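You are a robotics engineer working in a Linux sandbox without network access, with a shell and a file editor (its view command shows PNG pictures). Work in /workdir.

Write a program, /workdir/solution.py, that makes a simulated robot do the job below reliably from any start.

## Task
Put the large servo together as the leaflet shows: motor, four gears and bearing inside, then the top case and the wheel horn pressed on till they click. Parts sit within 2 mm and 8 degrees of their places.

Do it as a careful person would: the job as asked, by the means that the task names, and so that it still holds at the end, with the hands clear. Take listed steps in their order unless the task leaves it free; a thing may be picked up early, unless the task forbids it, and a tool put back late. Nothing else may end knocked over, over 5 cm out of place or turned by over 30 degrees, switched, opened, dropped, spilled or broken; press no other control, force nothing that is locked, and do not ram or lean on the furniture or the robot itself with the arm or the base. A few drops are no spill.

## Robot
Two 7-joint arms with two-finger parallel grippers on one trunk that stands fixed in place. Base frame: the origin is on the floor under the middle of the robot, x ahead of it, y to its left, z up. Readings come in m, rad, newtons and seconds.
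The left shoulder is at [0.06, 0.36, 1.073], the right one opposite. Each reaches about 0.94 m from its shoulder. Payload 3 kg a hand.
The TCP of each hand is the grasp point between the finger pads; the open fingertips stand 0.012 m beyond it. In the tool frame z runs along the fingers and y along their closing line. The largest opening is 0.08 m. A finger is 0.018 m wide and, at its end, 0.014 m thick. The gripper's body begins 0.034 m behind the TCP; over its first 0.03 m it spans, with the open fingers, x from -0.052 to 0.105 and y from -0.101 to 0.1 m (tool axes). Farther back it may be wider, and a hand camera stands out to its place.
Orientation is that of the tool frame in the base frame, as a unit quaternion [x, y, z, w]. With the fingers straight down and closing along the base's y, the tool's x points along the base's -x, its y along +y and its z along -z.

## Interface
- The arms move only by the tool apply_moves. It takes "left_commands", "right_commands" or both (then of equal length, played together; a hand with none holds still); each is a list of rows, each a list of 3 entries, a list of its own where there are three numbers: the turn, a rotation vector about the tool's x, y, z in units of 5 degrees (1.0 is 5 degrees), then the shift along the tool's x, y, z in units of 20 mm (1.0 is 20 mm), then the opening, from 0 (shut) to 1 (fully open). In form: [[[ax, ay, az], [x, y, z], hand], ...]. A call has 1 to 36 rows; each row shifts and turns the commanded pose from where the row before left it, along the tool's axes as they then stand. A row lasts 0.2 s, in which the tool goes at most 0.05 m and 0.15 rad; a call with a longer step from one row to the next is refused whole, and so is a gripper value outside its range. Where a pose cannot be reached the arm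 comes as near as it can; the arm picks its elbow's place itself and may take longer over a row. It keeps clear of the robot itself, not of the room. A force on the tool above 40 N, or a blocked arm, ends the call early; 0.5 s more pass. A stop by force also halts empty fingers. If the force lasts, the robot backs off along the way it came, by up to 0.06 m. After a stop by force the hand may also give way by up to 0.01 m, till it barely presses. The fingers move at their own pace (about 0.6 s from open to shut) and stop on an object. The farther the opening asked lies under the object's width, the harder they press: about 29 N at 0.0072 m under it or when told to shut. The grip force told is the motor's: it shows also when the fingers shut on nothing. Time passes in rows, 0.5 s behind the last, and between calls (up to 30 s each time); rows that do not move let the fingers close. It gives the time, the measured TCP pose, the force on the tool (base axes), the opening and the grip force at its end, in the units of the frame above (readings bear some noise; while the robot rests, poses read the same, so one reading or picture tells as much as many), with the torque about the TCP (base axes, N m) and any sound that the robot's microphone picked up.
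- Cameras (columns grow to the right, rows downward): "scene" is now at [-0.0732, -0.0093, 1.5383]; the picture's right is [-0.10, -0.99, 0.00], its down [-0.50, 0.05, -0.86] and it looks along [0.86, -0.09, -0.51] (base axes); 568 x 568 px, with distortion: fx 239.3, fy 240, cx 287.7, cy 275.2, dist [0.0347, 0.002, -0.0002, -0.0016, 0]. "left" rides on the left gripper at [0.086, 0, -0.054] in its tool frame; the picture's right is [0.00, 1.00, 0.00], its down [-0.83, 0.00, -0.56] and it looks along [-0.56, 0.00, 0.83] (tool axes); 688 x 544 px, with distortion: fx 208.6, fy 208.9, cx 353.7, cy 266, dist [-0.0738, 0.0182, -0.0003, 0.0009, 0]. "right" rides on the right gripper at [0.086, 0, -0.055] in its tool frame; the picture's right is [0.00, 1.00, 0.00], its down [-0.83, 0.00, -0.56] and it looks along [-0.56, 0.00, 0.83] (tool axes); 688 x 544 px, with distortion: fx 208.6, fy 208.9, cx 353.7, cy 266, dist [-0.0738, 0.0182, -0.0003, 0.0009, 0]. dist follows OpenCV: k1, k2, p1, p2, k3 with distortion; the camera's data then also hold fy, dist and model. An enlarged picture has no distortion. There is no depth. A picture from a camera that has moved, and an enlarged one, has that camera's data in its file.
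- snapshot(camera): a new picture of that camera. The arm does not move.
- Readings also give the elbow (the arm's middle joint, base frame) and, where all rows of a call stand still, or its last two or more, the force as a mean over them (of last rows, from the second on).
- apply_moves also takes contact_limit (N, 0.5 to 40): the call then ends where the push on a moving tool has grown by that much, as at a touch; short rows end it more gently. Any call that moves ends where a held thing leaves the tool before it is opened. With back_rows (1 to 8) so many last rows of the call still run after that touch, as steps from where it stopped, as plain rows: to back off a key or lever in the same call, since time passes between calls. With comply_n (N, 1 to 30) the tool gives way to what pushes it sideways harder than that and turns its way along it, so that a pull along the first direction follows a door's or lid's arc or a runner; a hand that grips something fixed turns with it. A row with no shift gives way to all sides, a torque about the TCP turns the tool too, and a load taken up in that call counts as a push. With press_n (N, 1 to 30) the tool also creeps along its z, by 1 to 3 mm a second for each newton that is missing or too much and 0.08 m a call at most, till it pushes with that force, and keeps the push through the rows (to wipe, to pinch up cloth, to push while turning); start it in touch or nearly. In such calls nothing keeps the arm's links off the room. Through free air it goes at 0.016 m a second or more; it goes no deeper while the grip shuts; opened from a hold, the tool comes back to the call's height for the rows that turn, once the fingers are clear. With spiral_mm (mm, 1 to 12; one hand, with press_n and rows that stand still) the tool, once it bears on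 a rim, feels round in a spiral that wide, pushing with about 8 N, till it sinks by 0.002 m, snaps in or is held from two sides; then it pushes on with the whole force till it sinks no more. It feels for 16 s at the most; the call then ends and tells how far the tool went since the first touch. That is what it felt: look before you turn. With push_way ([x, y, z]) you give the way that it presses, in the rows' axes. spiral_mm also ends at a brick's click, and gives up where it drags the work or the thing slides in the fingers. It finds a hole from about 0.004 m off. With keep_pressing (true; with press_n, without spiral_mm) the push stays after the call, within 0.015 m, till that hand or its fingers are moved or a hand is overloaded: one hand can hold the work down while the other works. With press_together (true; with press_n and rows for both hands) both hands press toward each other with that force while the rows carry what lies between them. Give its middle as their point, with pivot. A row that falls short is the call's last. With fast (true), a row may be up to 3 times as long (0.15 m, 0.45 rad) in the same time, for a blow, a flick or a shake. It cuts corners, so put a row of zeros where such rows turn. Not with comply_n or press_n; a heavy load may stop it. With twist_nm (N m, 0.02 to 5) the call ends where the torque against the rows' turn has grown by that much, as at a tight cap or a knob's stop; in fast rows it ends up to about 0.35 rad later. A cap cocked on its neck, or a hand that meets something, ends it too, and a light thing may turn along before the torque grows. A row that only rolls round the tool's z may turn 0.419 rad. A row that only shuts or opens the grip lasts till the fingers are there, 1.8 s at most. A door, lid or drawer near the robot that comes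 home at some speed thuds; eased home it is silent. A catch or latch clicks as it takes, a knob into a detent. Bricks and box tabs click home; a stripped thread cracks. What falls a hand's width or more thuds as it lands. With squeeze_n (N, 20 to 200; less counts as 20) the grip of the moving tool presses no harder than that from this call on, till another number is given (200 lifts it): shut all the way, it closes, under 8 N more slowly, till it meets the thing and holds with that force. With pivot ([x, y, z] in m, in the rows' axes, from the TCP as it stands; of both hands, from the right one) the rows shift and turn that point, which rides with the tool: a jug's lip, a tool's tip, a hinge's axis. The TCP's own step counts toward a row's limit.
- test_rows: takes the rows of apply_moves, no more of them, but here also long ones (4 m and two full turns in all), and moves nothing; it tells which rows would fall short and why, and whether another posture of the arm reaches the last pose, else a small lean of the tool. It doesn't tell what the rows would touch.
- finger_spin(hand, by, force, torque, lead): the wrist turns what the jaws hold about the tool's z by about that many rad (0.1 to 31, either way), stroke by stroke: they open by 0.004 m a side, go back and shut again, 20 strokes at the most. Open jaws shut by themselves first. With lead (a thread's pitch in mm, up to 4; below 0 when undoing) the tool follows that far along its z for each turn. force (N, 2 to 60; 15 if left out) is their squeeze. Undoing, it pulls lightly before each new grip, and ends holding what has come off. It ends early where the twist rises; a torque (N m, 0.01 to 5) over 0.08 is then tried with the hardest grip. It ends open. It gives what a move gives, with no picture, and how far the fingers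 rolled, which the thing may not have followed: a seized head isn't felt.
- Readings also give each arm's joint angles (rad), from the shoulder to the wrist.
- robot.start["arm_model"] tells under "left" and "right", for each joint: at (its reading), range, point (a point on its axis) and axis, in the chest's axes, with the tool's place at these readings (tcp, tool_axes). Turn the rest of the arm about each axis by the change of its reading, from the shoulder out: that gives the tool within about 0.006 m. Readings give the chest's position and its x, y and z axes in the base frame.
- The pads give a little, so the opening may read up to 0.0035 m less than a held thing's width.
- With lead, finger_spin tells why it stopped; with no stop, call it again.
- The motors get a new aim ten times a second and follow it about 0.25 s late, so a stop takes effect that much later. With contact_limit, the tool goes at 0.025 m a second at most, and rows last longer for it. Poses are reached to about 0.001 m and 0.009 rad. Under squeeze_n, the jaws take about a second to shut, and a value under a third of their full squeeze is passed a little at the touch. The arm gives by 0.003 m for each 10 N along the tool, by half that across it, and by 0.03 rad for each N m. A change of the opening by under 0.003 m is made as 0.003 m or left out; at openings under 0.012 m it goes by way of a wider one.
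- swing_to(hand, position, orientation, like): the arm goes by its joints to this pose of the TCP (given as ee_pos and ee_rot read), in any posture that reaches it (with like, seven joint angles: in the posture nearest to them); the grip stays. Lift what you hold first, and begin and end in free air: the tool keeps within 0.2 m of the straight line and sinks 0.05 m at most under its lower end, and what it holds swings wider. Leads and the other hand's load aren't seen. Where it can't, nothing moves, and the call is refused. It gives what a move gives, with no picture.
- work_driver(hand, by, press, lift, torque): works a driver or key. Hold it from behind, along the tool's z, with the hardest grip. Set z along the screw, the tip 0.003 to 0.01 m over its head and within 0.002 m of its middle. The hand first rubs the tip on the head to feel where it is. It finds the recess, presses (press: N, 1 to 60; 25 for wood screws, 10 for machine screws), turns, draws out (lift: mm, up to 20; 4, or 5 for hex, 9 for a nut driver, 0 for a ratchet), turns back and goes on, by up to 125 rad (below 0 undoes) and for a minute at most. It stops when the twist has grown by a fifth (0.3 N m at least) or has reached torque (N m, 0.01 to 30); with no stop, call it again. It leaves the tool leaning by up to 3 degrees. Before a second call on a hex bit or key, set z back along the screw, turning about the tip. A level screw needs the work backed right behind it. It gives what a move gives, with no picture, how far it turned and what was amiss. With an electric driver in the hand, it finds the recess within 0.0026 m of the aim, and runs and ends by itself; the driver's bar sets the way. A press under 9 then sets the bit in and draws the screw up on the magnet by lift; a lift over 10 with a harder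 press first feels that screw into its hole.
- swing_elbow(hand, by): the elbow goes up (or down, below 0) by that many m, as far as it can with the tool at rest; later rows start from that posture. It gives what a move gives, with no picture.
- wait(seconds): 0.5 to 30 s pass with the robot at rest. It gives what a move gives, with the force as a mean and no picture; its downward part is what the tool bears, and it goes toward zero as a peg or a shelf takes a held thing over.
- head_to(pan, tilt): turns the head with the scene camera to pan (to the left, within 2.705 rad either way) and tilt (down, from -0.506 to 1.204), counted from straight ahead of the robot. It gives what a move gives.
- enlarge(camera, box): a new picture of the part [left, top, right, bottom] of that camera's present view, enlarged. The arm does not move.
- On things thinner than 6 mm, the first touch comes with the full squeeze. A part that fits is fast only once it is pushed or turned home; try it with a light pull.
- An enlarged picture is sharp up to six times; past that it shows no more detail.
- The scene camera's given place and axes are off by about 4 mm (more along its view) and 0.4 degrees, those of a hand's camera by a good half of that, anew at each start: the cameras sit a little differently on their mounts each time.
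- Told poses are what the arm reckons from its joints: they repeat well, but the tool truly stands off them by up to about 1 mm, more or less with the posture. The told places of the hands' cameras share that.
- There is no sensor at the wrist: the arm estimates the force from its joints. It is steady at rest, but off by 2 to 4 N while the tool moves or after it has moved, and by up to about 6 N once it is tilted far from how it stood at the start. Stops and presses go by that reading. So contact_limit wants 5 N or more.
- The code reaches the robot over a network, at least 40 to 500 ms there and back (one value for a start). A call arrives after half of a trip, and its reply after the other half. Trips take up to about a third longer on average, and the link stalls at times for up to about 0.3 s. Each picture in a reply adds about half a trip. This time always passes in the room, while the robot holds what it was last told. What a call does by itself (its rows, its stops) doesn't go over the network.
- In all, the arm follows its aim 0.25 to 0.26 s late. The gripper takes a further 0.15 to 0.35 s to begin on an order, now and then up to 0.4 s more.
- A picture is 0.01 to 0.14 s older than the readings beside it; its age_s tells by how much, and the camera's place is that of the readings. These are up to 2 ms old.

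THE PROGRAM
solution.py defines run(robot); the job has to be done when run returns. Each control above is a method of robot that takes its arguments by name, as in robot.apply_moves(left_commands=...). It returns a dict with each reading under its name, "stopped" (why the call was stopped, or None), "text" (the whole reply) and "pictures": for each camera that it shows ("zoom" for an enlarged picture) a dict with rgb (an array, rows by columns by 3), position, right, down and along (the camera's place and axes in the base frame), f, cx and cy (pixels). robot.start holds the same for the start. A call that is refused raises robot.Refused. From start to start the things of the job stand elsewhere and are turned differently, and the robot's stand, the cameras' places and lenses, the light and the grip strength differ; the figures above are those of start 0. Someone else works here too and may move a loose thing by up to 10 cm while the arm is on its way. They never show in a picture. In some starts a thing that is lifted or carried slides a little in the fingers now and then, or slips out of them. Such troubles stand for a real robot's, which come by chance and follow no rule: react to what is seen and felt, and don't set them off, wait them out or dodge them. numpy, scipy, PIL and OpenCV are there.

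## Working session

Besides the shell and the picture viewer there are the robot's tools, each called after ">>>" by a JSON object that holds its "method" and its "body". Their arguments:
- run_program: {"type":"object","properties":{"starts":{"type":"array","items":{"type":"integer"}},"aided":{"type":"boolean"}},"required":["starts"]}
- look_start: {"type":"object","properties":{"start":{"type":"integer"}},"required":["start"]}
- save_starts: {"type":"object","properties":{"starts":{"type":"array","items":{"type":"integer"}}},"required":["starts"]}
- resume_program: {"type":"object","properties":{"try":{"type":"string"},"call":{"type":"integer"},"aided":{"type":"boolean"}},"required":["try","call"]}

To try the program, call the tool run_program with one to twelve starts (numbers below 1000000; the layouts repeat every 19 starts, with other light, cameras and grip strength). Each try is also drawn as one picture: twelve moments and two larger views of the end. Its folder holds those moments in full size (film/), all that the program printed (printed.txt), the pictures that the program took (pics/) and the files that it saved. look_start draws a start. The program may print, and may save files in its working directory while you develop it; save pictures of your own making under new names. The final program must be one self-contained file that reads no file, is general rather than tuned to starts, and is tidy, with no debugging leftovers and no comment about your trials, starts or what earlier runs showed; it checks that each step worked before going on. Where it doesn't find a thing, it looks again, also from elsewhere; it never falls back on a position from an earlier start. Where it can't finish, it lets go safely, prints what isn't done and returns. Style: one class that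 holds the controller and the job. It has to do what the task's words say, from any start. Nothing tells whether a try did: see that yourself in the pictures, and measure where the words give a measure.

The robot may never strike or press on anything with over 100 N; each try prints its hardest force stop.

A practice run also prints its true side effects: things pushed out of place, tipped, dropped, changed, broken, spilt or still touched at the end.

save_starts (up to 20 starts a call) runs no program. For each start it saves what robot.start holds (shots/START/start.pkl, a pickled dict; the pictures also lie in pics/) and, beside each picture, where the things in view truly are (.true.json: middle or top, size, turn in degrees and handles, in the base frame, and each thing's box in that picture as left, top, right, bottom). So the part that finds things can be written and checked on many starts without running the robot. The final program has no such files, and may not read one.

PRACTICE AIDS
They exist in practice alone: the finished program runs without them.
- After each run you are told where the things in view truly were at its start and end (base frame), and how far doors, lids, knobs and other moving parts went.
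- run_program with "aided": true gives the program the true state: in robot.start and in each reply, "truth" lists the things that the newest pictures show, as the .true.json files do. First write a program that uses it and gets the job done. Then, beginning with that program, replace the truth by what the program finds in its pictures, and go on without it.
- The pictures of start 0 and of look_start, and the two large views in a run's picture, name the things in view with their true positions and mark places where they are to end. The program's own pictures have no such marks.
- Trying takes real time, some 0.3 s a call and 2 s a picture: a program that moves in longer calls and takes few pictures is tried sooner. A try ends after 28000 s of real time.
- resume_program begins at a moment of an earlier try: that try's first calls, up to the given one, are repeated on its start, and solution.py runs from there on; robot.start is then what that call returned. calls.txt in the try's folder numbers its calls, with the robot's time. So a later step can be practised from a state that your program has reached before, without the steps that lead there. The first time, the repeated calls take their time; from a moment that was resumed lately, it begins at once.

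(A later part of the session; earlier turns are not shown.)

```bash
cd /workdir/dev; wc -l p1_sight.py p2_job.py; cat p1_sight.py
```

```text
  383 p1_sight.py
  671 p2_job.py
 1054 total
"""Puts the large servo together: motor, four gears and bearing, then top case and wheel horn.

Lengths are in mm and angles in degrees. A pose is a 4 x 4 matrix in the base frame. A part's own frame
lies in the middle of its foot, the lower case's in the middle of its deck, with y along its length.
Things are found by matching their edges and colours in enlarged pictures of the hand cameras.
"""
import itertools
from types import SimpleNamespace as Record

import cv2
import numpy as np
from scipy.spatial.transform import Rotation

UP = np.array([0.0, 0.0, 1.0])
ARMS = ("left", "right")
SIDE = {"left": 1, "right": -1}
WORK_AREA = np.array([760.0, 0.0, 780.0])
BOARD_Z, TABLE_Z = -34.0, -46.0
PEDESTAL_HEIGHT = 8.0
CARRY_GAP = 17.0
STRAY_REACH = 100.0
# Merits of a match: worth a closer look, and beyond doubt wherever it is found.
PLAUSIBLE, CERTAIN = 0.5, 1.0
# Hues as (log red/green, log blue/green), counted from the hue of the board's wood.
HUES = {"wood": (0, 0), "grey": (-0.19, 0.31), "brass": (0.06, -0.55), "red": (0.9, 0.24),
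        "orange": (0.42, -0.05), "blue": (-0.55, 0.8), "teal": (-1.1, 0.35)}
PAINTS = (*HUES, "black")


# ---------------------------------------------------------------- geometry

def frame(position=(0, 0, 0), yaw=0.0, pitch=0.0):
    pose = np.eye(4)
    pose[:3, :3] = Rotation.from_euler("ZY", [yaw, pitch], degrees=True).as_matrix()
    pose[:3, 3] = position
    return pose


def place(pose, points):
    return np.asarray(points, float) @ pose[:3, :3].T + pose[:3, 3]


def local(pose, points):
    return (np.asarray(points, float) - pose[:3, 3]) @ pose[:3, :3]


def yaw_of(pose):
    return np.degrees(np.arctan2(pose[1, 0] - pose[0, 1], pose[0, 0] + pose[1, 1]))


def angle_between(one, other):
    return np.degrees(np.arccos(np.clip(one @ other, -1, 1)))


def wrap(angle, period=360.0):
    return (angle + period / 2) % period - period / 2


def unit(vectors):
    return vectors / (np.linalg.norm(vectors, axis=-1, keepdims=True) + 1e-9)


def varied(pose, twists, pivot):
    """The pose shifted (first three columns) and turned about a point of its own (last three), in base axes."""
    poses = np.tile(pose, (len(twists), 1, 1))
    turns, middle = Rotation.from_rotvec(twists[:, 3:], degrees=True), place(pose, pivot)
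    poses[:, :3, :3] = turns.as_matrix() @ pose[:3, :3]
    poses[:, :3, 3] = middle + turns.apply(pose[:3, 3] - middle) + twists[:, :3]
    return poses


def freedoms(shifts, turns=(0, 0, 0), axes=np.eye(4)):
    """Twists along and about the axes of a pose, each as long as the doubt there."""
    twists = np.diag([*shifts, *turns]) @ np.kron(np.eye(2), axes[:3, :3].T)
    return twists[twists.any(1)]


# ---------------------------------------------------------------- solids

def drum(radius, low, high, paint=None, at=(0, 0), edges="tsb"):
    """An upright cylinder; edges says which of top rim, sides and bottom rim show as edges."""
    return Record(at=np.array([*at, 0.0]), half=np.zeros(2), radius=radius, low=low, high=high, paint=paint, edges=edges)


def block(half, low, high, paint=None, at=(0, 0), edges="tsb"):
    return Record(at=np.array([*at, 0.0]), half=np.array(half, float), radius=0.0, low=low, high=high, paint=paint, edges=edges)


def ring(radius, height, at=(0, 0)):
    turn = np.linspace(0, 2 * np.pi, int(9 + 2 * radius))
    radius = radius * (1 + turn[1] ** 2 / 12)
    return np.c_[at[0] + radius * np.cos(turn), at[1] + radius * np.sin(turn), np.full(len(turn), height)]


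def rim(solid, height):
    if solid.radius:
        return ring(solid.radius, height, solid.at[:2])
    return solid.at + np.c_[solid.half * [(1, 1), (-1, 1), (-1, -1), (1, -1), (1, 1)], np.full(5, height)]


def strokes(line, length=3.5):
    """Cuts a polyline into short strokes: an array of (start, end) pairs."""
    line = np.asarray(line, float)
    walked = np.r_[0, np.cumsum(np.linalg.norm(np.diff(line, axis=0), axis=1) // length + 1)]
    points = np.stack([np.interp(np.arange(walked[-1] + 1), walked, column) for column in line.T], 1)
    return np.stack([points[:-1], points[1:]], 1)


def side_lines(solid, eye):
    """The upright edges of a block, or the outline of a drum's side as seen from eye."""
    corners = rim(solid, 0)[:4]
    if solid.radius:
        x, y, _ = eye - solid.at
        turns = np.arctan2(y, x) + np.array([1, -1]) * np.arccos(min(1, solid.radius / np.hypot(x, y)))
        corners = solid.at + solid.radius * np.c_[np.cos(turns), np.sin(turns), np.zeros(2)]
    return [strokes([corner + solid.low * UP, corner + solid.high * UP]) for corner in corners]


def surface_points(solid, step):
    """Points on a solid's top, bottom and sides."""
    spans = [np.linspace(-reach, reach, int(2 * reach / step) + 4)[1:-1] for reach in solid.half + solid.radius]
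    grid = np.array(list(itertools.product(*spans, [0.0])))
    grid = solid.at + (grid[np.linalg.norm(grid, axis=1) < 0.9 * solid.radius] if solid.radius else grid)
    heights = np.linspace(solid.low, solid.high, int((solid.high - solid.low) / step) + 3)[1:-1]
    return grid + solid.high * UP, grid + solid.low * UP, np.vstack([strokes(rim(solid, z), step).mean(1) for z in heights])


def solid_distance(points, pose, solid, any_height=False):
    x, y, z = (local(pose, points) - solid.at).T
    dx, dy = abs(x) - solid.half[0], abs(y) - solid.half[1]
    flat = np.hypot(np.maximum(dx, 0), np.maximum(dy, 0)) + np.minimum(np.maximum(dx, dy), 0) - solid.radius
    if any_height:
        return flat
    tall = np.maximum(solid.low - z, z - solid.high)
    return np.hypot(np.maximum(flat, 0), np.maximum(tall, 0)) + np.minimum(np.maximum(flat, tall), 0)


def hidden(points, eye, solids, grow):
    """Which of the points are hidden from eye by the (pose, solid) pairs, each grown by so much."""
    blocked = np.zeros(len(points), bool)
    for pose, solid in solids:
        start, way = local(pose, points) - solid.at, (eye - points) @ pose[:3, :3] + 1e-9
        half = solid.half + solid.radius + grow
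        one, other = (np.r_[-half, solid.low - grow] - start) / way, (np.r_[half, solid.high + grow] - start) / way
        enter, leave = np.minimum(one, other).max(1), np.maximum(one, other).min(1)
        if solid.radius:
            square = (way[:, :2] ** 2).sum(1)
            middle = -(start * way)[:, :2].sum(1) / square
            chord = np.sqrt(np.maximum(middle ** 2 - ((start[:, :2] ** 2).sum(1) - half[0] ** 2) / square, 0))
            enter, leave = np.maximum(enter, middle - chord), np.minimum(leave, middle + chord)
        blocked |= np.maximum(enter, 0) < np.minimum(leave, 1)
    return blocked


# ---------------------------------------------------------------- the things of the job

def thing(solids, lines=(), spots=(), **facts):
    """How a thing looks: its solids, further lines on it and further (paint, points) pairs."""
    lines, spots = list(lines), list(spots)
    for solid in solids:
        lines += [rim(solid, height) for key, height in (("t", solid.high), ("b", solid.low)) if key in solid.edges]
        if solid.paint:
            top, bottom, side = surface_points(solid, max(2.5, (solid.half + solid.radius).max() / 4))
            mirrors_the_board = solid.paint == "grey"
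            spots.append((solid.paint, np.vstack([top, bottom] if mirrors_the_board else [top, bottom, side])))
    lines = np.concatenate([strokes(line) for line in lines])
    low, high = lines.reshape(-1, 3).min(0), lines.reshape(-1, 3).max(0)
    size, key = np.linalg.norm(high - low) / 3, facts.pop("key", None)
    return Record(solids=solids, lines=lines, middle=(low + high) / 2, size=size, key=key or spots[-1][0], key_reach=size * (1.2 if key else 0.5),
                  spots=np.vstack([points for _, points in spots]),
                  paints=np.concatenate([[PAINTS.index(paint)] * len(points) for paint, points in spots]), **facts)


def part(solids, lines=(), spots=(), *, seat, width, tip, entry, sure=0.85, let_go=0, period=0, clicks=False, on_peg=False, key=None):
    """seat: (y, z) of the foot in the case; width: of what the jaws take; tip: height of the fingertips over the
    foot; entry and let_go: heights over the seat where the part starts to slide in and where it is released;
    period: the turn after which it looks the same, 0 if any turn will do."""
    return thing(solids, lines, spots, seat=seat, width=width, tip=tip, entry=entry, sure=sure, let_go=let_go,
                 period=period, clicks=clicks, on_peg=on_peg, key=key)


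def gear(paint, disc, thickness, pinion, height, **facts):
    solids = [drum(disc, 0, thickness, paint), drum(pinion, thickness, height, paint, edges="ts")]
    return part(solids, [ring(1.7, height), ring(1.7, 0)], width=2 * pinion - 1, tip=5, on_peg=True, **facts)


def pads(opening):
    """The black finger pads in the tool frame."""
    outline = [[(-8.46, 2, -5.47), (-8.46, 8.07, -5.47), (8.75, 8.07, -5.5)], [(8.75, 9.32, -5.5), (8.25, 9.52, 10.12), (8.25, 2, 10.12)]]
    spots = [(x, y, z) for y in (2, 4.5, 7) for x, z in ((-7, -5.5), (0, -5.5), (8.5, 0), (8.3, 9))]
    lines, spots = ([(np.array(points) + [0, opening / 2, 0]) * [1, side, 1] for side in (1, -1)] for points in (outline, spots))
    return thing([], np.concatenate(lines), [("black", np.vstack(spots))])


CORNERS = np.array([(1, 1), (-1, 1), (-1, -1), (1, -1)])
HORN_DOTS = [ring(0.97, 13, radius * np.array([np.cos(turn), np.sin(turn)])) for radius in (9, 13.5) for turn in np.arange(8) * np.pi / 4]
PARTS = {
    "motor": part([drum(9, 0.55, 3.5, "blue"), drum(9, 3.5, 24.4, "grey", edges="ts"), drum(3.45, 25, 29.8, "brass", edges="ts")],
                  [ring(8.45, 25)], seat=(21.5, -26), width=18, tip=17, entry=26, let_go=15, key="brass"),
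    "nylon gear": gear("grey", 14.15, 4.05, 5.6, 11.05, seat=(4, 0), entry=28),
    "brass gear": gear("brass", 15.95, 3.9, 6.6, 11.9, seat=(-17, 5), entry=19),
    "alloy gear": gear("red", 15, 3.75, 6.6, 12.75, seat=(4, 11), entry=17),
    "output gear": part([drum(14.95, 0, 6.05, "grey"), drum(5.5, 6.05, 6.6, edges="b"), drum(3.95, 6.6, 27.2, edges="ts")],
                        [ring(3.3, 28.05)], seat=(-17, 17), width=8, tip=12, entry=7, on_peg=True),
    "bearing": part([drum(7.85, 0.45, 6.4)], [ring(6.5, 7.1), ring(5.4, 7.1)], [("blue", ring(5.95, 7.1)), ("grey", ring(7.1, 7))],
                    seat=(-17, 24.5), width=15.5, tip=1.3, entry=21, sure=0.65, on_peg=True),
    "top case": part([block((20.95, 38.1), 0, 35.6, "blue")],
                     [ring(10, 36.1, (0, -17)), ring(4.6, 36.1, (0, -17))] + [ring(1.6, 36.1, at) for at in CORNERS * (16.3, 33.2)],
                     [("grey", ring(7.5, 36.1, (0, -17)))], seat=(0, 0), width=42, tip=16, entry=24, period=360, clicks=True),
    "horn": part([drum(8.1, 0.1, 8.4, "orange", edges="sb"), drum(17, 8.4, 12.15, "orange", edges="sb"), drum(16.2, 12.15, 13, edges="t")],
                 HORN_DOTS + [ring(3.1, 13.6)], seat=(-17, 37), width=34, tip=3, entry=8, period=45, clicks=True),
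}
LABEL = [(-21.28, y, z) for y, z in ((30.26, -2.87), (-30.26, -2.87), (-30.26, -16.4), (30.26, -16.4), (30.26, -2.87))]
LOWER_CASE = thing([block((20.93, 38), -17.8, -0.8, "black", edges="ts"), drum(3.5, -0.8, 4.2, "brass", (0, -17)),
                    drum(1.52, -0.8, 26.9, at=(0, 4.1), edges="ts"), drum(1.52, 4.2, 22.9, at=(0, -17), edges="ts")]
                   + [block((1.75, 1.75), -0.8, 4.05, at=at, edges="ts") for at in CORNERS * (15.6, 32.8)],
                   [LABEL, ring(9.7, -1, (0, 21.5))], [("orange", [(-21.3, y, z) for y in range(-27, 28, 6) for z in (-4.8, -14.3)])],
                   period=360, sure=0.72, key="black")
SHAFT_TIP = thing([drum(3.95, 0, 7.2, edges="ts")], [ring(3.3, 8.05)], [("grey", ring(1.5, 8.05))])
NEST = block((31, 48), BOARD_Z, -18)
BOARD = block((145, 300), TABLE_Z, BOARD_Z, at=(-20, 0))
PEDESTAL = [drum(6.5, -PEDESTAL_HEIGHT, 0), drum(3.5, 0, 5)]


# ---------------------------------------------------------------- pictures

def tones_of(rgb):
    """Brightness and two hue channels, all logarithmic."""
    light = np.log(rgb.astype(np.float32) + 8)
    return np.dstack([light.mean(2), light[..., 0] - light[..., 1], light[..., 2] - light[..., 1]])


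def make_view(picture, correction, wood, screens):
    """An enlarged picture made ready for matching; screens are the solids known to stand in the way."""
    tones = tones_of(picture["rgb"]) - np.float32(wood)
    smooth = cv2.GaussianBlur(tones, (0, 0), 1.0)
    gaps = np.stack([np.hypot(smooth[..., 1] - red, smooth[..., 2] - blue) for red, blue in HUES.values()])
    shares = np.exp((gaps.min(0) - gaps) / 0.06)
    shares /= shares.sum(0)
    black = shares[PAINTS.index("grey")] * np.clip((-0.25 - smooth[..., 0]) / 0.25, 0, 1)
    return Record(eye=1000 * np.array(picture["position"]) + correction, axes=np.array([picture[key] for key in ("right", "down", "along")]),
                  focal=picture["f"], centre=np.array([picture["cx"], picture["cy"]]), tones=tones, blurs={1.0: smooth},
                  paints=np.float32([*shares, black]), screens=list(screens))


def behind(view, solids):
    return Record(**{**vars(view), "screens": view.screens + solids})


def project(view, points):
    ahead = (points - view.eye) @ view.axes.T
    return view.centre + view.focal * ahead[..., :2] / np.maximum(ahead[..., 2:], 1)


def in_picture(view, points):
    pixels = project(view, points)
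    return ((pixels > 2) & (pixels < np.array(view.tones.shape[1::-1]) - 3)).all(-1)


def sample(image, pixels):
    return cv2.remap(image, np.float32(pixels), None, cv2.INTER_LINEAR, borderMode=cv2.BORDER_REPLICATE)


def seen_of(view, what, pose):
    """The strokes and painted spots of a thing that show in a view, in the thing's own frame."""
    eye = local(pose, view.eye)
    lines = np.concatenate([what.lines] + [line for solid in what.solids if "s" in solid.edges for line in side_lines(solid, eye)])
    points = place(pose, np.vstack([lines.mean(1), what.spots]))
    facing = ~hidden(points, view.eye, [(pose, solid) for solid in what.solids], -0.25)
    shows = facing & in_picture(view, points) & ~hidden(points, view.eye, view.screens, 0.7)
    drawn, lit = np.split(shows, [len(lines)])
    return Record(lines=lines[drawn], spots=what.spots[lit], paints=what.paints[lit], share=shows.sum() / max(1, facing.sum()))


def likeness(view, seen, poses, softness):
    """For many poses at once: how strong the edges along the seen strokes are, and how well the paints agree."""
    def pixels(points):
        return np.float32(project(view, points @ poses[:, :3, :3].transpose(0, 2, 1) + poses[:, None, :3, 3]))

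    if len(seen.lines) < 6:
        return np.zeros((2, len(poses)))
    scale = view.focal / max(20, (poses[:, :3, 3].mean(0) - view.eye) @ view.axes[2])
    sigma = max(1.0, round(2 * softness * scale) / 2)
    if sigma not in view.blurs:
        view.blurs[sigma] = cv2.GaussianBlur(view.tones, (0, 0), sigma)
    start, end, tones = pixels(seen.lines[:, 0]), pixels(seen.lines[:, 1]), view.blurs[sigma]
    way = (end - start).mean(0)
    across = np.float32(unit(way)[:, ::-1] * [sigma, -sigma])
    stops = [start + share * (end - start) for share in (0.17, 0.5, 0.83)]
    step = sum(sample(tones, stop + across) - sample(tones, stop - across) for stop in stops) / 3
    strength = np.sqrt(step ** 2 @ np.float32([1, 2, 2]))
    edges = np.average(strength / (strength + 0.12), 1, np.linalg.norm(way, axis=1) + 1e-6)
    kinds, counts = np.unique(seen.paints, return_counts=True)
    if not len(kinds):
        return np.array([edges, np.full(len(poses), 0.5)])
    agreements = [sample(view.paints[kind], pixels(seen.spots[seen.paints == kind])).mean(1) for kind in kinds]
    return np.array([edges, np.average(np.sqrt(agreements), 0, np.sqrt(counts)) ** 2])


def settle(view, what, pose, doubts, softness=(0.6, 0.25, 0.12)):
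    """Moves a pose along the given twists to where it matches the view best, by ever narrower random trials."""
    random, size = np.random.default_rng(0), len(doubts)
    mean, spread, count = np.zeros(size), 1.3 * np.eye(size), 600 * size
    found, best = pose, np.zeros((1, size))
    for soft in softness:
        for turn in range(6):
            if turn < 2:
                seen = seen_of(view, what, found)
            trials = np.vstack([best[-size:], mean + random.standard_normal((count, size)) @ spread.T])
            marks = [1, 0.5 * soft] @ likeness(view, seen, varied(pose, trials @ doubts, what.middle), soft) - 0.002 * (trials ** 2).sum(1)
            best, weights = trials[np.argsort(marks)[-8 * size:]], np.arange(8 * size) ** 2 + 1.0
            mean, count = np.average(best, 0, weights), 60 * size
            spread = np.linalg.cholesky(1.5 * np.atleast_2d(np.cov(best.T, aweights=weights)) + 1e-6 * np.eye(size))
            found = varied(pose, mean[None] @ doubts, what.middle)[0]
        spread = np.linalg.cholesky(4 * spread @ spread.T + 0.02 * np.eye(size))
    return found


def merits(view, what, pose):
    beside = np.c_[ring(2, 0) @ view.axes, np.zeros((13, 3))]
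    edges, paints = likeness(view, seen_of(view, what, pose), varied(pose, np.vstack([np.zeros(6), beside]), what.middle), 0.2)
    return edges[0], edges[0] - edges[1:].mean(), paints[0]


def merit(view, what, pose):
    """How surely a thing stands at a pose: its edges must stand out from those beside them, and its paints agree."""
    edges, contrast, paints = merits(view, what, pose)
    return (edges + 2 * contrast) * min(1, 0.4 + paints)


def locate(view, what, pose, doubts_for, spreads):
    """The best match of a thing near a pose, sought with each of the spreads in turn. None if none convinces."""
    poses = [settle(view, what, pose, doubts_for(spread), (1.2, 0.6, 0.25, 0.12)[(spread < 2) + (spread < 5):]) for spread in spreads]
    quality, pose = best_of((merit(view, what, pose) - 0.015 * spread, pose) for pose, spread in zip(poses, spreads))
    return pose if quality > what.sure else None


def grid(what, centre, reach):
    """Places to try a thing at, within the reach (x, y) round the centre pose."""
    spans = [np.arange(-extent, extent, 1 + what.size / 10) for extent in reach]
    return place(centre, list(itertools.product(*spans, [0.0])))[:, :2]


def best_of(finds):
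    return max(finds, key=lambda find: find[0], default=(0.0, None))


def turn_doubts(what, tilt):
    return tilt, tilt, max(tilt, 5 * bool(what.period))


def turns_of(what, tilts=(0,)):
    """Ways in which a thing may be turned: about its own axis, and tipped by the tilts toward all sides."""
    spins = range(0, what.period or 1, 15)
    sides = {tilt: range(0, 360, 20) if tilt % 180 else [0] for tilt in tilts}
    return [frame(yaw=side, pitch=tilt) @ frame(yaw=spin) for tilt in tilts for side in sides[tilt] for spin in spins[::6 if tilt % 180 else 1]]


def search(view, what, turns, support, slack, places):
    """Tries a thing in each of the turns, resting at the support's height give or take the slack, at those of
    the places (x, y) that have its key paint near. Gives the (merit, pose) pairs of the best few."""
    middles = np.c_[places, np.full(len(places), support + what.size / 2)]
    middles = middles[np.all([in_picture(view, middles + edge) for edge in ring(what.size, 0)[::4]], 0)]
    middles = middles[~hidden(middles, view.eye, view.screens, 2.0)]
    apart = cv2.distanceTransform(np.uint8(view.paints[PAINTS.index(what.key)] < 0.6), cv2.DIST_L2, 3)
    columns, rows = project(view, middles).astype(int).T
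    middles = middles[apart[rows, columns] * ((middles - view.eye) @ view.axes[2]) / view.focal < what.key_reach]
    cells, guesses = np.unique(middles // (20 + what.size), axis=0, return_inverse=True)[1].ravel(), []
    for cell, turn in itertools.product(np.unique(cells), turns):
        poses = np.tile(turn, ((cells == cell).sum(), 1, 1))
        poses[:, :2, 3] = (middles[cells == cell] - place(turn, what.middle))[:, :2]
        poses[:, 2, 3] = support - place(turn, what.lines[:, 0])[:, 2].min()
        seen = seen_of(view, what, frame(poses[:, :3, 3].mean(0)) @ turn)
        marks = [1, 0.6] @ likeness(view, seen, poses, 0.6 + 0.02 * what.size)
        guesses.append((marks.max() * seen.share ** 0.25, poses[marks.argmax()]))
    guesses.sort(key=lambda guess: -guess[0])
    tumbled = any(turn[2, 2] < 0.99 for turn in turns)
    finds = []
    for _, pose in guesses[:3 + len(turns) // 10]:
        depth = np.r_[slack * unit(pose[:3, 3] - view.eye), 0, 0, 0]
        pose = settle(view, what, pose, np.vstack([freedoms((1.5, 1.5, 0), turn_doubts(what, 10 * tumbled)), depth]), (0.8, 0.4, 0.2))
        finds.append((merit(view, what, pose) * min(1, 1.1 * seen_of(view, what, pose).share ** 0.5), pose))
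    return finds
```

```bash
cd /workdir/dev; sed -n 1,330p p2_job.py
```

```text
# ---------------------------------------------------------------- the hand

REST_PITCHES = (-32, 62)


def tool_frame(stance):
    """A stance is (x, y, z, yaw, pitch) of the tool; a negative pitch lowers the camera's side."""
    return frame(stance[:3], stance[3], 180 + stance[4])


def raised(stance, by):
    return stance + [0, 0, by, 0, 0]


def hand_solids(opening):
    """Pads, fingers, body and camera of a hand in the tool frame."""
    half = opening / 2
    fingers = [solid for side in (1, -1) for solid in (block((9, 7), -6, 12, at=(0, side * (half + 7))),
                                                       block((10, 9.5), -36, -6, at=(0, side * (half + 17.5))))]
    return fingers + [block((24, 101), -60, -35), block((14, 35), -75, -36, at=(-38, 0)), block((17, 20), -70, -43, at=(85, 0))]


def hull_points(solids):
    """Points along the solids' rims and sides, dense enough for collision checks."""
    points = []
    for solid in solids:
        step = 4 + (solid.half + solid.radius).max() / 6
        for height in np.linspace(solid.low, solid.high, int((solid.high - solid.low) / (2 * step)) + 2):
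            points.append(strokes(rim(solid, height), step)[:, 0])
        points.append(solid.at + np.outer([solid.low, solid.high], UP))
    return np.vstack(points)


def tilt_of(pose):
    return angle_between(pose[:3, 2], UP)


def grasp_yaws(what, pose):
    """The tool's yaws at which the jaws close square on a part."""
    level = not 10 < tilt_of(pose) < 170
    ways = [] if level else [pose[:, 2]]
    if what.period == 360 and abs(pose[2, 0]) < 0.2:
        ways = [np.cross(pose[:3, 0], UP)]
    if not ways:
        return np.arange(-230.0, 231, 10)
    return np.degrees(np.arctan2(ways[0][1], ways[0][0])) + np.arange(-360, 361, 180)


def grasp_stance(what, pose, yaw, lean):
    """The stance that takes a part at its grip, the tool leaning by that much against the part's axis."""
    ahead, _, up = pose[:3, 2] @ frame(yaw=yaw)[:3, :3]
    tilt, sine, cosine = np.degrees(np.arctan2(ahead, up)), np.sin(np.radians(lean)), np.cos(np.radians(lean))
    grip = place(frame(pose[:3, 3], yaw, tilt), (3 * sine, 0, what.tip + 12 * cosine + 9 * abs(sine)))
    return np.r_[grip, yaw, lean + tilt]


def standing_stance(what, hold, target, yaw, pitches=(-90, 90)):
    """The stance near that yaw which stands a part, held at hold in the tool frame, on the target, as nearly
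    upright as the range of pitches allows."""
    stance = np.r_[0, 0, 0, yaw, np.clip(np.degrees(np.arctan2(hold[0, 2], -hold[2, 2])), *pitches)]
    if what.period and tilt_of(tool_frame(stance) @ hold) < 10:
        stance[3] += wrap(yaw_of(target) - yaw_of(tool_frame(stance) @ hold), what.period)
    stance[:3] = target[:3, 3] - place(tool_frame(stance), hold[:3, 3])
    return stance


class ServoBuilder:
    """Moves the two arms, keeps track of where things are, and fits the parts one after the other."""

    def __init__(self, robot):
        self.robot = robot
        self.reading = robot.start
        self.heard = ""
        chest = np.array(robot.start["chest position"])
        self.shoulder = {arm: 1000 * (chest + robot.start["arm_model"][arm]["point"][0]) for arm in ARMS}
        self.start_tool = {arm: self.tool(arm) for arm in ARMS}
        self.aim = dict(self.start_tool)
        self.stance = {arm: self.measured_stance(arm) for arm in ARMS}
        self.opening = {arm: 80.0 for arm in ARMS}
        self.camera_error = {arm: np.zeros(3) for arm in ARMS}
        self.wood = {}
        self.case = None
        self.case_lost = False
        self.pedestals = []
        self.loose = {}
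        self.last_seen = {}
        self.held = None
        self.fitted = []

    # ------------------------------------------------------------ moving

    def tool(self, arm):
        pose = frame(1000 * np.array(self.reading[arm + "_ee_pos"]))
        pose[:3, :3] = Rotation.from_quat(self.reading[arm + "_ee_rot"]).as_matrix()
        return pose

    def azimuth(self, arm, point):
        return np.degrees(np.arctan2(point[1] - self.shoulder[arm][1], point[0] - self.shoulder[arm][0]))

    def measured_stance(self, arm):
        pose = self.tool(arm)
        wound = self.azimuth(arm, pose[:3, 3]) + SIDE[arm] * np.degrees(self.reading[arm + "_joint angles"][6])
        yaw = np.degrees(np.arctan2(-pose[0, 1], pose[1, 1]))
        return np.r_[pose[:3, 3], wound + wrap(yaw - wound), np.degrees(np.arcsin(pose[2, 0]))]

    def take_bearings(self, arm):
        """Takes the measured pose for the commanded one, which a stop or a press has changed."""
        self.stance[arm], self.aim[arm] = self.measured_stance(arm), self.tool(arm)

    def move(self, arm, *stances, step=35.0, rest=0, **options):
        """Goes through the stances in straight lines, then rests for some rows. False if it was stopped."""
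        rows, pose, last, hand = [], self.aim[arm], self.stance[arm], self.opening[arm] / 80
        for goal in stances:
            count = int(max(np.linalg.norm(goal[:3] - last[:3]) / step, np.linalg.norm(goal[3:] - last[3:]) / 7)) + 1
            for stance in np.linspace(last, goal, count + 1)[1:]:
                change = np.linalg.inv(pose) @ tool_frame(stance)
                turn = Rotation.from_matrix(change[:3, :3]).as_rotvec(degrees=True)
                rows.append([(turn / 5).tolist(), (change[:3, 3] / 20).tolist(), hand])
                pose = tool_frame(stance)
            last = goal
        rows += [[[0, 0, 0], [0, 0, 0], hand]] * rest
        for first in range(0, len(rows), 36):
            self.reading = self.robot.apply_moves(**{arm + "_commands": rows[first:first + 36]}, **options)
            self.heard += "".join(line for line in self.reading["text"].splitlines() if line.startswith("heard"))
            if self.reading["stopped"] or "out of reach" in self.reading["text"]:
                self.take_bearings(arm)
                return False
        self.stance[arm], self.aim[arm] = last.copy(), pose
        return True

    def grip(self, arm, opening):
        self.opening[arm] = float(np.clip(opening, 0, 80))
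        self.move(arm, rest=3)

    def jaws(self, arm):
        return 1000 * self.reading[arm + "_opening"]

    def rise(self, arm, by):
        return self.move(arm, raised(self.stance[arm], by), step=10)

    def travel(self, arm, goal):
        """Goes up, across at a height that clears everything on the table, and down to the goal."""
        clear = WORK_AREA[2] + 105
        here = self.stance[arm]
        return self.move(arm, raised(here, max(0, clear - here[2])), raised(goal, max(0, clear - goal[2])), goal)

    def park(self, arm):
        goal = np.r_[self.shoulder[arm] + [420, 40 * SIDE[arm], -30], 0, 0]
        if np.linalg.norm(self.stance[arm] - goal) > 10:
            self.travel(arm, goal)

    def make_way_for(self, arm):
        self.park(ARMS[arm == "left"])

    # ------------------------------------------------------------ what stands where

    def seat(self, name):
        return self.case @ frame((0, *PARTS[name].seat))

    def part_solids(self, without=()):
        poses = {**self.loose, **{name: self.seat(name) for name in self.fitted}}
        if self.held:
            poses[self.held.name] = self.tool(self.held.arm) @ self.held.pose
        return [(pose, solid) for name, pose in poses.items() if name not in without for solid in PARTS[name].solids]

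    def obstacles(self, without):
        if self.case is None:
            return []
        fixed = [(self.case, solid) for solid in [NEST, block((21, 38), BOARD_Z, -1.5)] + LOWER_CASE.solids[1:]]
        pedestals = [(self.case @ frame(at), solid) for at in self.pedestals for solid in PEDESTAL]
        return fixed + pedestals + self.part_solids([without])

    # ------------------------------------------------------------ looking

    def picture(self, arm, point, radius):
        """An enlarged picture of what lies within the radius round a point."""
        self.reading = self.robot.wait(seconds=0.5)
        self.aim[arm] = frame(0.3 * (self.tool(arm) - self.aim[arm])[:3, 3]) @ self.aim[arm]
        lens, start = self.robot.start["pictures"][arm], self.start_tool[arm]
        offset = place(start, local(self.tool(arm), point)) - 1000 * np.array(lens["position"])
        x, y, z = np.array([lens[key] for key in ("right", "down", "along")]) @ offset
        bent = 1 + lens["dist"][0] * min((x * x + y * y) / z ** 2, 2)
        half = np.clip(lens["f"] * radius / z, 45, 250)
        size = np.array(lens["rgb"].shape[1::-1])
        centre = np.clip([lens["cx"], lens["cy"]] + lens["f"] * bent * np.array([x, y]) / z, half, size - half)
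        return self.robot.enlarge(camera=arm, box=[int(edge) for edge in (*(centre - half), *(centre + half))])["pictures"]["zoom"]

    def look(self, arm, point, radius):
        picture = self.picture(arm, point, radius)
        tool = self.tool(arm)
        fingers = [(tool, solid) for solid in hand_solids(self.jaws(arm))[:5]]
        return make_view(picture, tool[:3, :3] @ self.camera_error[arm], self.wood[arm], fingers)

    def overlook(self, arm, point, height, turn=0):
        """Brings the empty hand over a point, or as near to that as the arm reaches."""
        self.make_way_for(arm)
        way = (point - self.shoulder[arm])[:2]
        spot = self.shoulder[arm][:2] + unit(way) * min(np.linalg.norm(way) - 20, 740)
        self.opening[arm] = 80.0
        self.travel(arm, np.r_[spot, point[2] + height, self.azimuth(arm, point) / 2 + turn, 0])

    def calibrate(self, arm):
        """Learns the colour of the board in a hand's camera, and from the finger pads where that camera truly sits."""
        self.wood[arm] = np.median(tones_of(self.picture(arm, WORK_AREA + [0, 100 * SIDE[arm], -25], 110)["rgb"]), (0, 1))
        best = 0.0
        for opening in (40, 25, 60):
            self.grip(arm, opening)
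            view = make_view(self.picture(arm, self.tool(arm)[:3, 3], opening / 2 + 14), 0, self.wood[arm], [])
            model, tool = pads(self.jaws(arm)), self.tool(arm)
            pose = settle(view, model, tool, freedoms((3, 3, 3)), (1.0, 0.4, 0.15))
            if merit(view, model, pose) > best:
                best, self.camera_error[arm] = merit(view, model, pose), -local(tool, pose[:3, 3])
            if best > 1.2:
                break
        self.grip(arm, 80)

    def case_model(self):
        return PARTS["top case"] if "top case" in self.fitted else LOWER_CASE

    def sight_case(self, arm):
        """Measures anew where the case stands. False if it does not show near its last place."""
        what = self.case_model()
        view = self.look(arm, place(self.case, what.middle), 52)
        view = behind(view, [(self.case, NEST)] + self.part_solids([] if what is LOWER_CASE else ["top case"]))
        pose = locate(view, what, self.case, lambda spread: freedoms((spread, spread, 1), (0, 0, spread / 2)), (1, 3, 8))
        self.case_lost = pose is None
        if not self.case_lost:
            self.case = pose
        return not self.case_lost

    def sight_loose(self, arm, name):
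        """Measures anew where a loose part stands, unless it is hidden. False if it is no longer there."""
        what, pose = PARTS[name], self.loose[name]
        view = behind(self.look(arm, place(pose, what.middle), 1.3 * what.size + 10), self.obstacles(name))
        if seen_of(view, what, pose).share > 0.4:
            turns = turn_doubts(what, 3 * (tilt_of(pose) > 0.1))
            pose = locate(view, what, pose, lambda spread: freedoms((spread, spread, 1.5), turns), (1, 2.5, 4))
        if pose is None:
            self.lose_sight_of(name, self.loose[name])
            return False
        self.loose[name] = pose
        return True

    def sight_held(self):
        """Measures how the part sits between the fingers. Gives the view, or None if the part is not made out."""
        arm, what = self.held.arm, PARTS[self.held.name]
        view = self.look(arm, place(self.tool(arm) @ self.held.pose, what.middle), 1.2 * what.size + 12)
        tool, spin = self.tool(arm), freedoms((0, 0, 0), (0, 0, 2 * bool(what.period)))
        pose = locate(view, what, tool @ self.held.pose,
                      lambda spread: np.vstack([freedoms((spread, 0.4, spread), (1, 2 * spread, 0), tool), spin]), (0.7, 1.5, 3, 7))
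        if pose is None:
            return None
        self.held.pose = np.linalg.inv(tool) @ pose
        return view

    def sight_seated(self, arm, name):
        """How high over its seat a released part sits, or None if it is not there."""
        what, hides_the_case = PARTS[name], name == "top case"
        if not hides_the_case:
            self.loose[name] = self.seat(name)
            self.sight_case(arm)
            del self.loose[name]
        seat, play = self.seat(name), 1.0 if hides_the_case else 0.3
        view = behind(self.look(arm, place(seat, what.middle), 1.3 * what.size + 10), self.obstacles(name))
        pose = locate(view, what, seat, lambda spread: freedoms((play, play, spread), (0, 0, 2 * bool(what.period))), (1, 3, 6))
        if pose is None or np.linalg.norm((pose - seat)[:2, 3]) > 1.5 + play:
            return None
        return pose[2, 3] - seat[2, 3]

    def view_from_above(self, point, height, radius, turn=0):
        arm = ARMS[int(point[1] < 0)]
        self.overlook(arm, point, height, turn)
        return self.look(arm, point, radius)

    def seek_case(self):
        what = self.case_model()
        for along in (-1, 150, -150):
            view = self.view_from_above(WORK_AREA + [0, along, 0], 170, 150)
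            places = grid(what, frame(WORK_AREA), (170, 300))
            quality, pose = best_of(search(view, what, turns_of(what), WORK_AREA[2] + 5 + what.solids[0].low, 4, places))
            if quality > PLAUSIBLE:
                known, self.case = self.case, pose
                self.overlook("right", pose[:3, 3], 100)
                if self.sight_case("right"):
                    return
                self.case = known
        raise RuntimeError("the case was not found")

    def survey(self):
        """Calibrates both cameras, finds the lower case, and then the parts on the board round it."""
        views = []
        for arm in ARMS:
            self.overlook(arm, WORK_AREA + [-40, 130 * SIDE[arm], 0], 200)
            self.calibrate(arm)
            views += [self.look(arm, WORK_AREA + [-10, along * SIDE[arm], -20], 165) for along in (60, 230)]
        self.seek_case()
        for name in ("top case", "alloy gear", "horn", "brass gear", "output gear", "nylon gear", "motor", "bearing"):
            what = PARTS[name]
            places = grid(what, self.case @ frame(BOARD.at), BOARD.half + 8)
            support = self.case[2, 3] + BOARD_Z + PEDESTAL_HEIGHT * what.on_peg
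            finds = [find for view in views
                     for find in search(behind(view, self.obstacles(name)), what, turns_of(what), support, 0.7, places)]
            if self.confirm(name, finds) and what.on_peg:
                self.pedestals.append(np.r_[local(self.case, self.loose[name][:3, 3])[:2], BOARD_Z + PEDESTAL_HEIGHT])

    def confirm(self, name, finds):
        """Takes the best of the finds if it is beyond doubt; else looks from close by at the best few."""
        for _ in range(3):
            quality, pose = best_of(finds)
            if quality > CERTAIN and tilt_of(pose) < 1:
                self.loose[name] = pose
                return True
            if quality > PLAUSIBLE and self.inspect(name, place(pose, PARTS[name].middle)):
                return True
            finds = [find for find in finds if np.linalg.norm((find[1] - pose)[:2, 3]) > 25]
        return False

    def inspect(self, name, point):
        """Looks from close by whether a part lies round a point, however it is turned."""
        what, board = PARTS[name], self.case[2, 3] + BOARD_Z
        point = np.r_[point[:2], board + 10]
        view = behind(self.view_from_above(point, 95, 1.3 * what.size + 35), self.obstacles(name))
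        places, best = grid(what, frame(point), (35, 35)), (CERTAIN, None)
        supports = [board + 3, board + TABLE_Z - BOARD_Z] if abs(local(self.case, point)[:2]).max() > 70 else board + np.array([3, 18, 36, 52])
        for tilts, handicap in (((0,), 0), (range(20, 181, 20), 0.05)):
            for support in supports:
                quality, pose = best_of(search(view, what, turns_of(what, tilts), support, 6, places))
                best = best_of([best, (quality - handicap, pose)])
```

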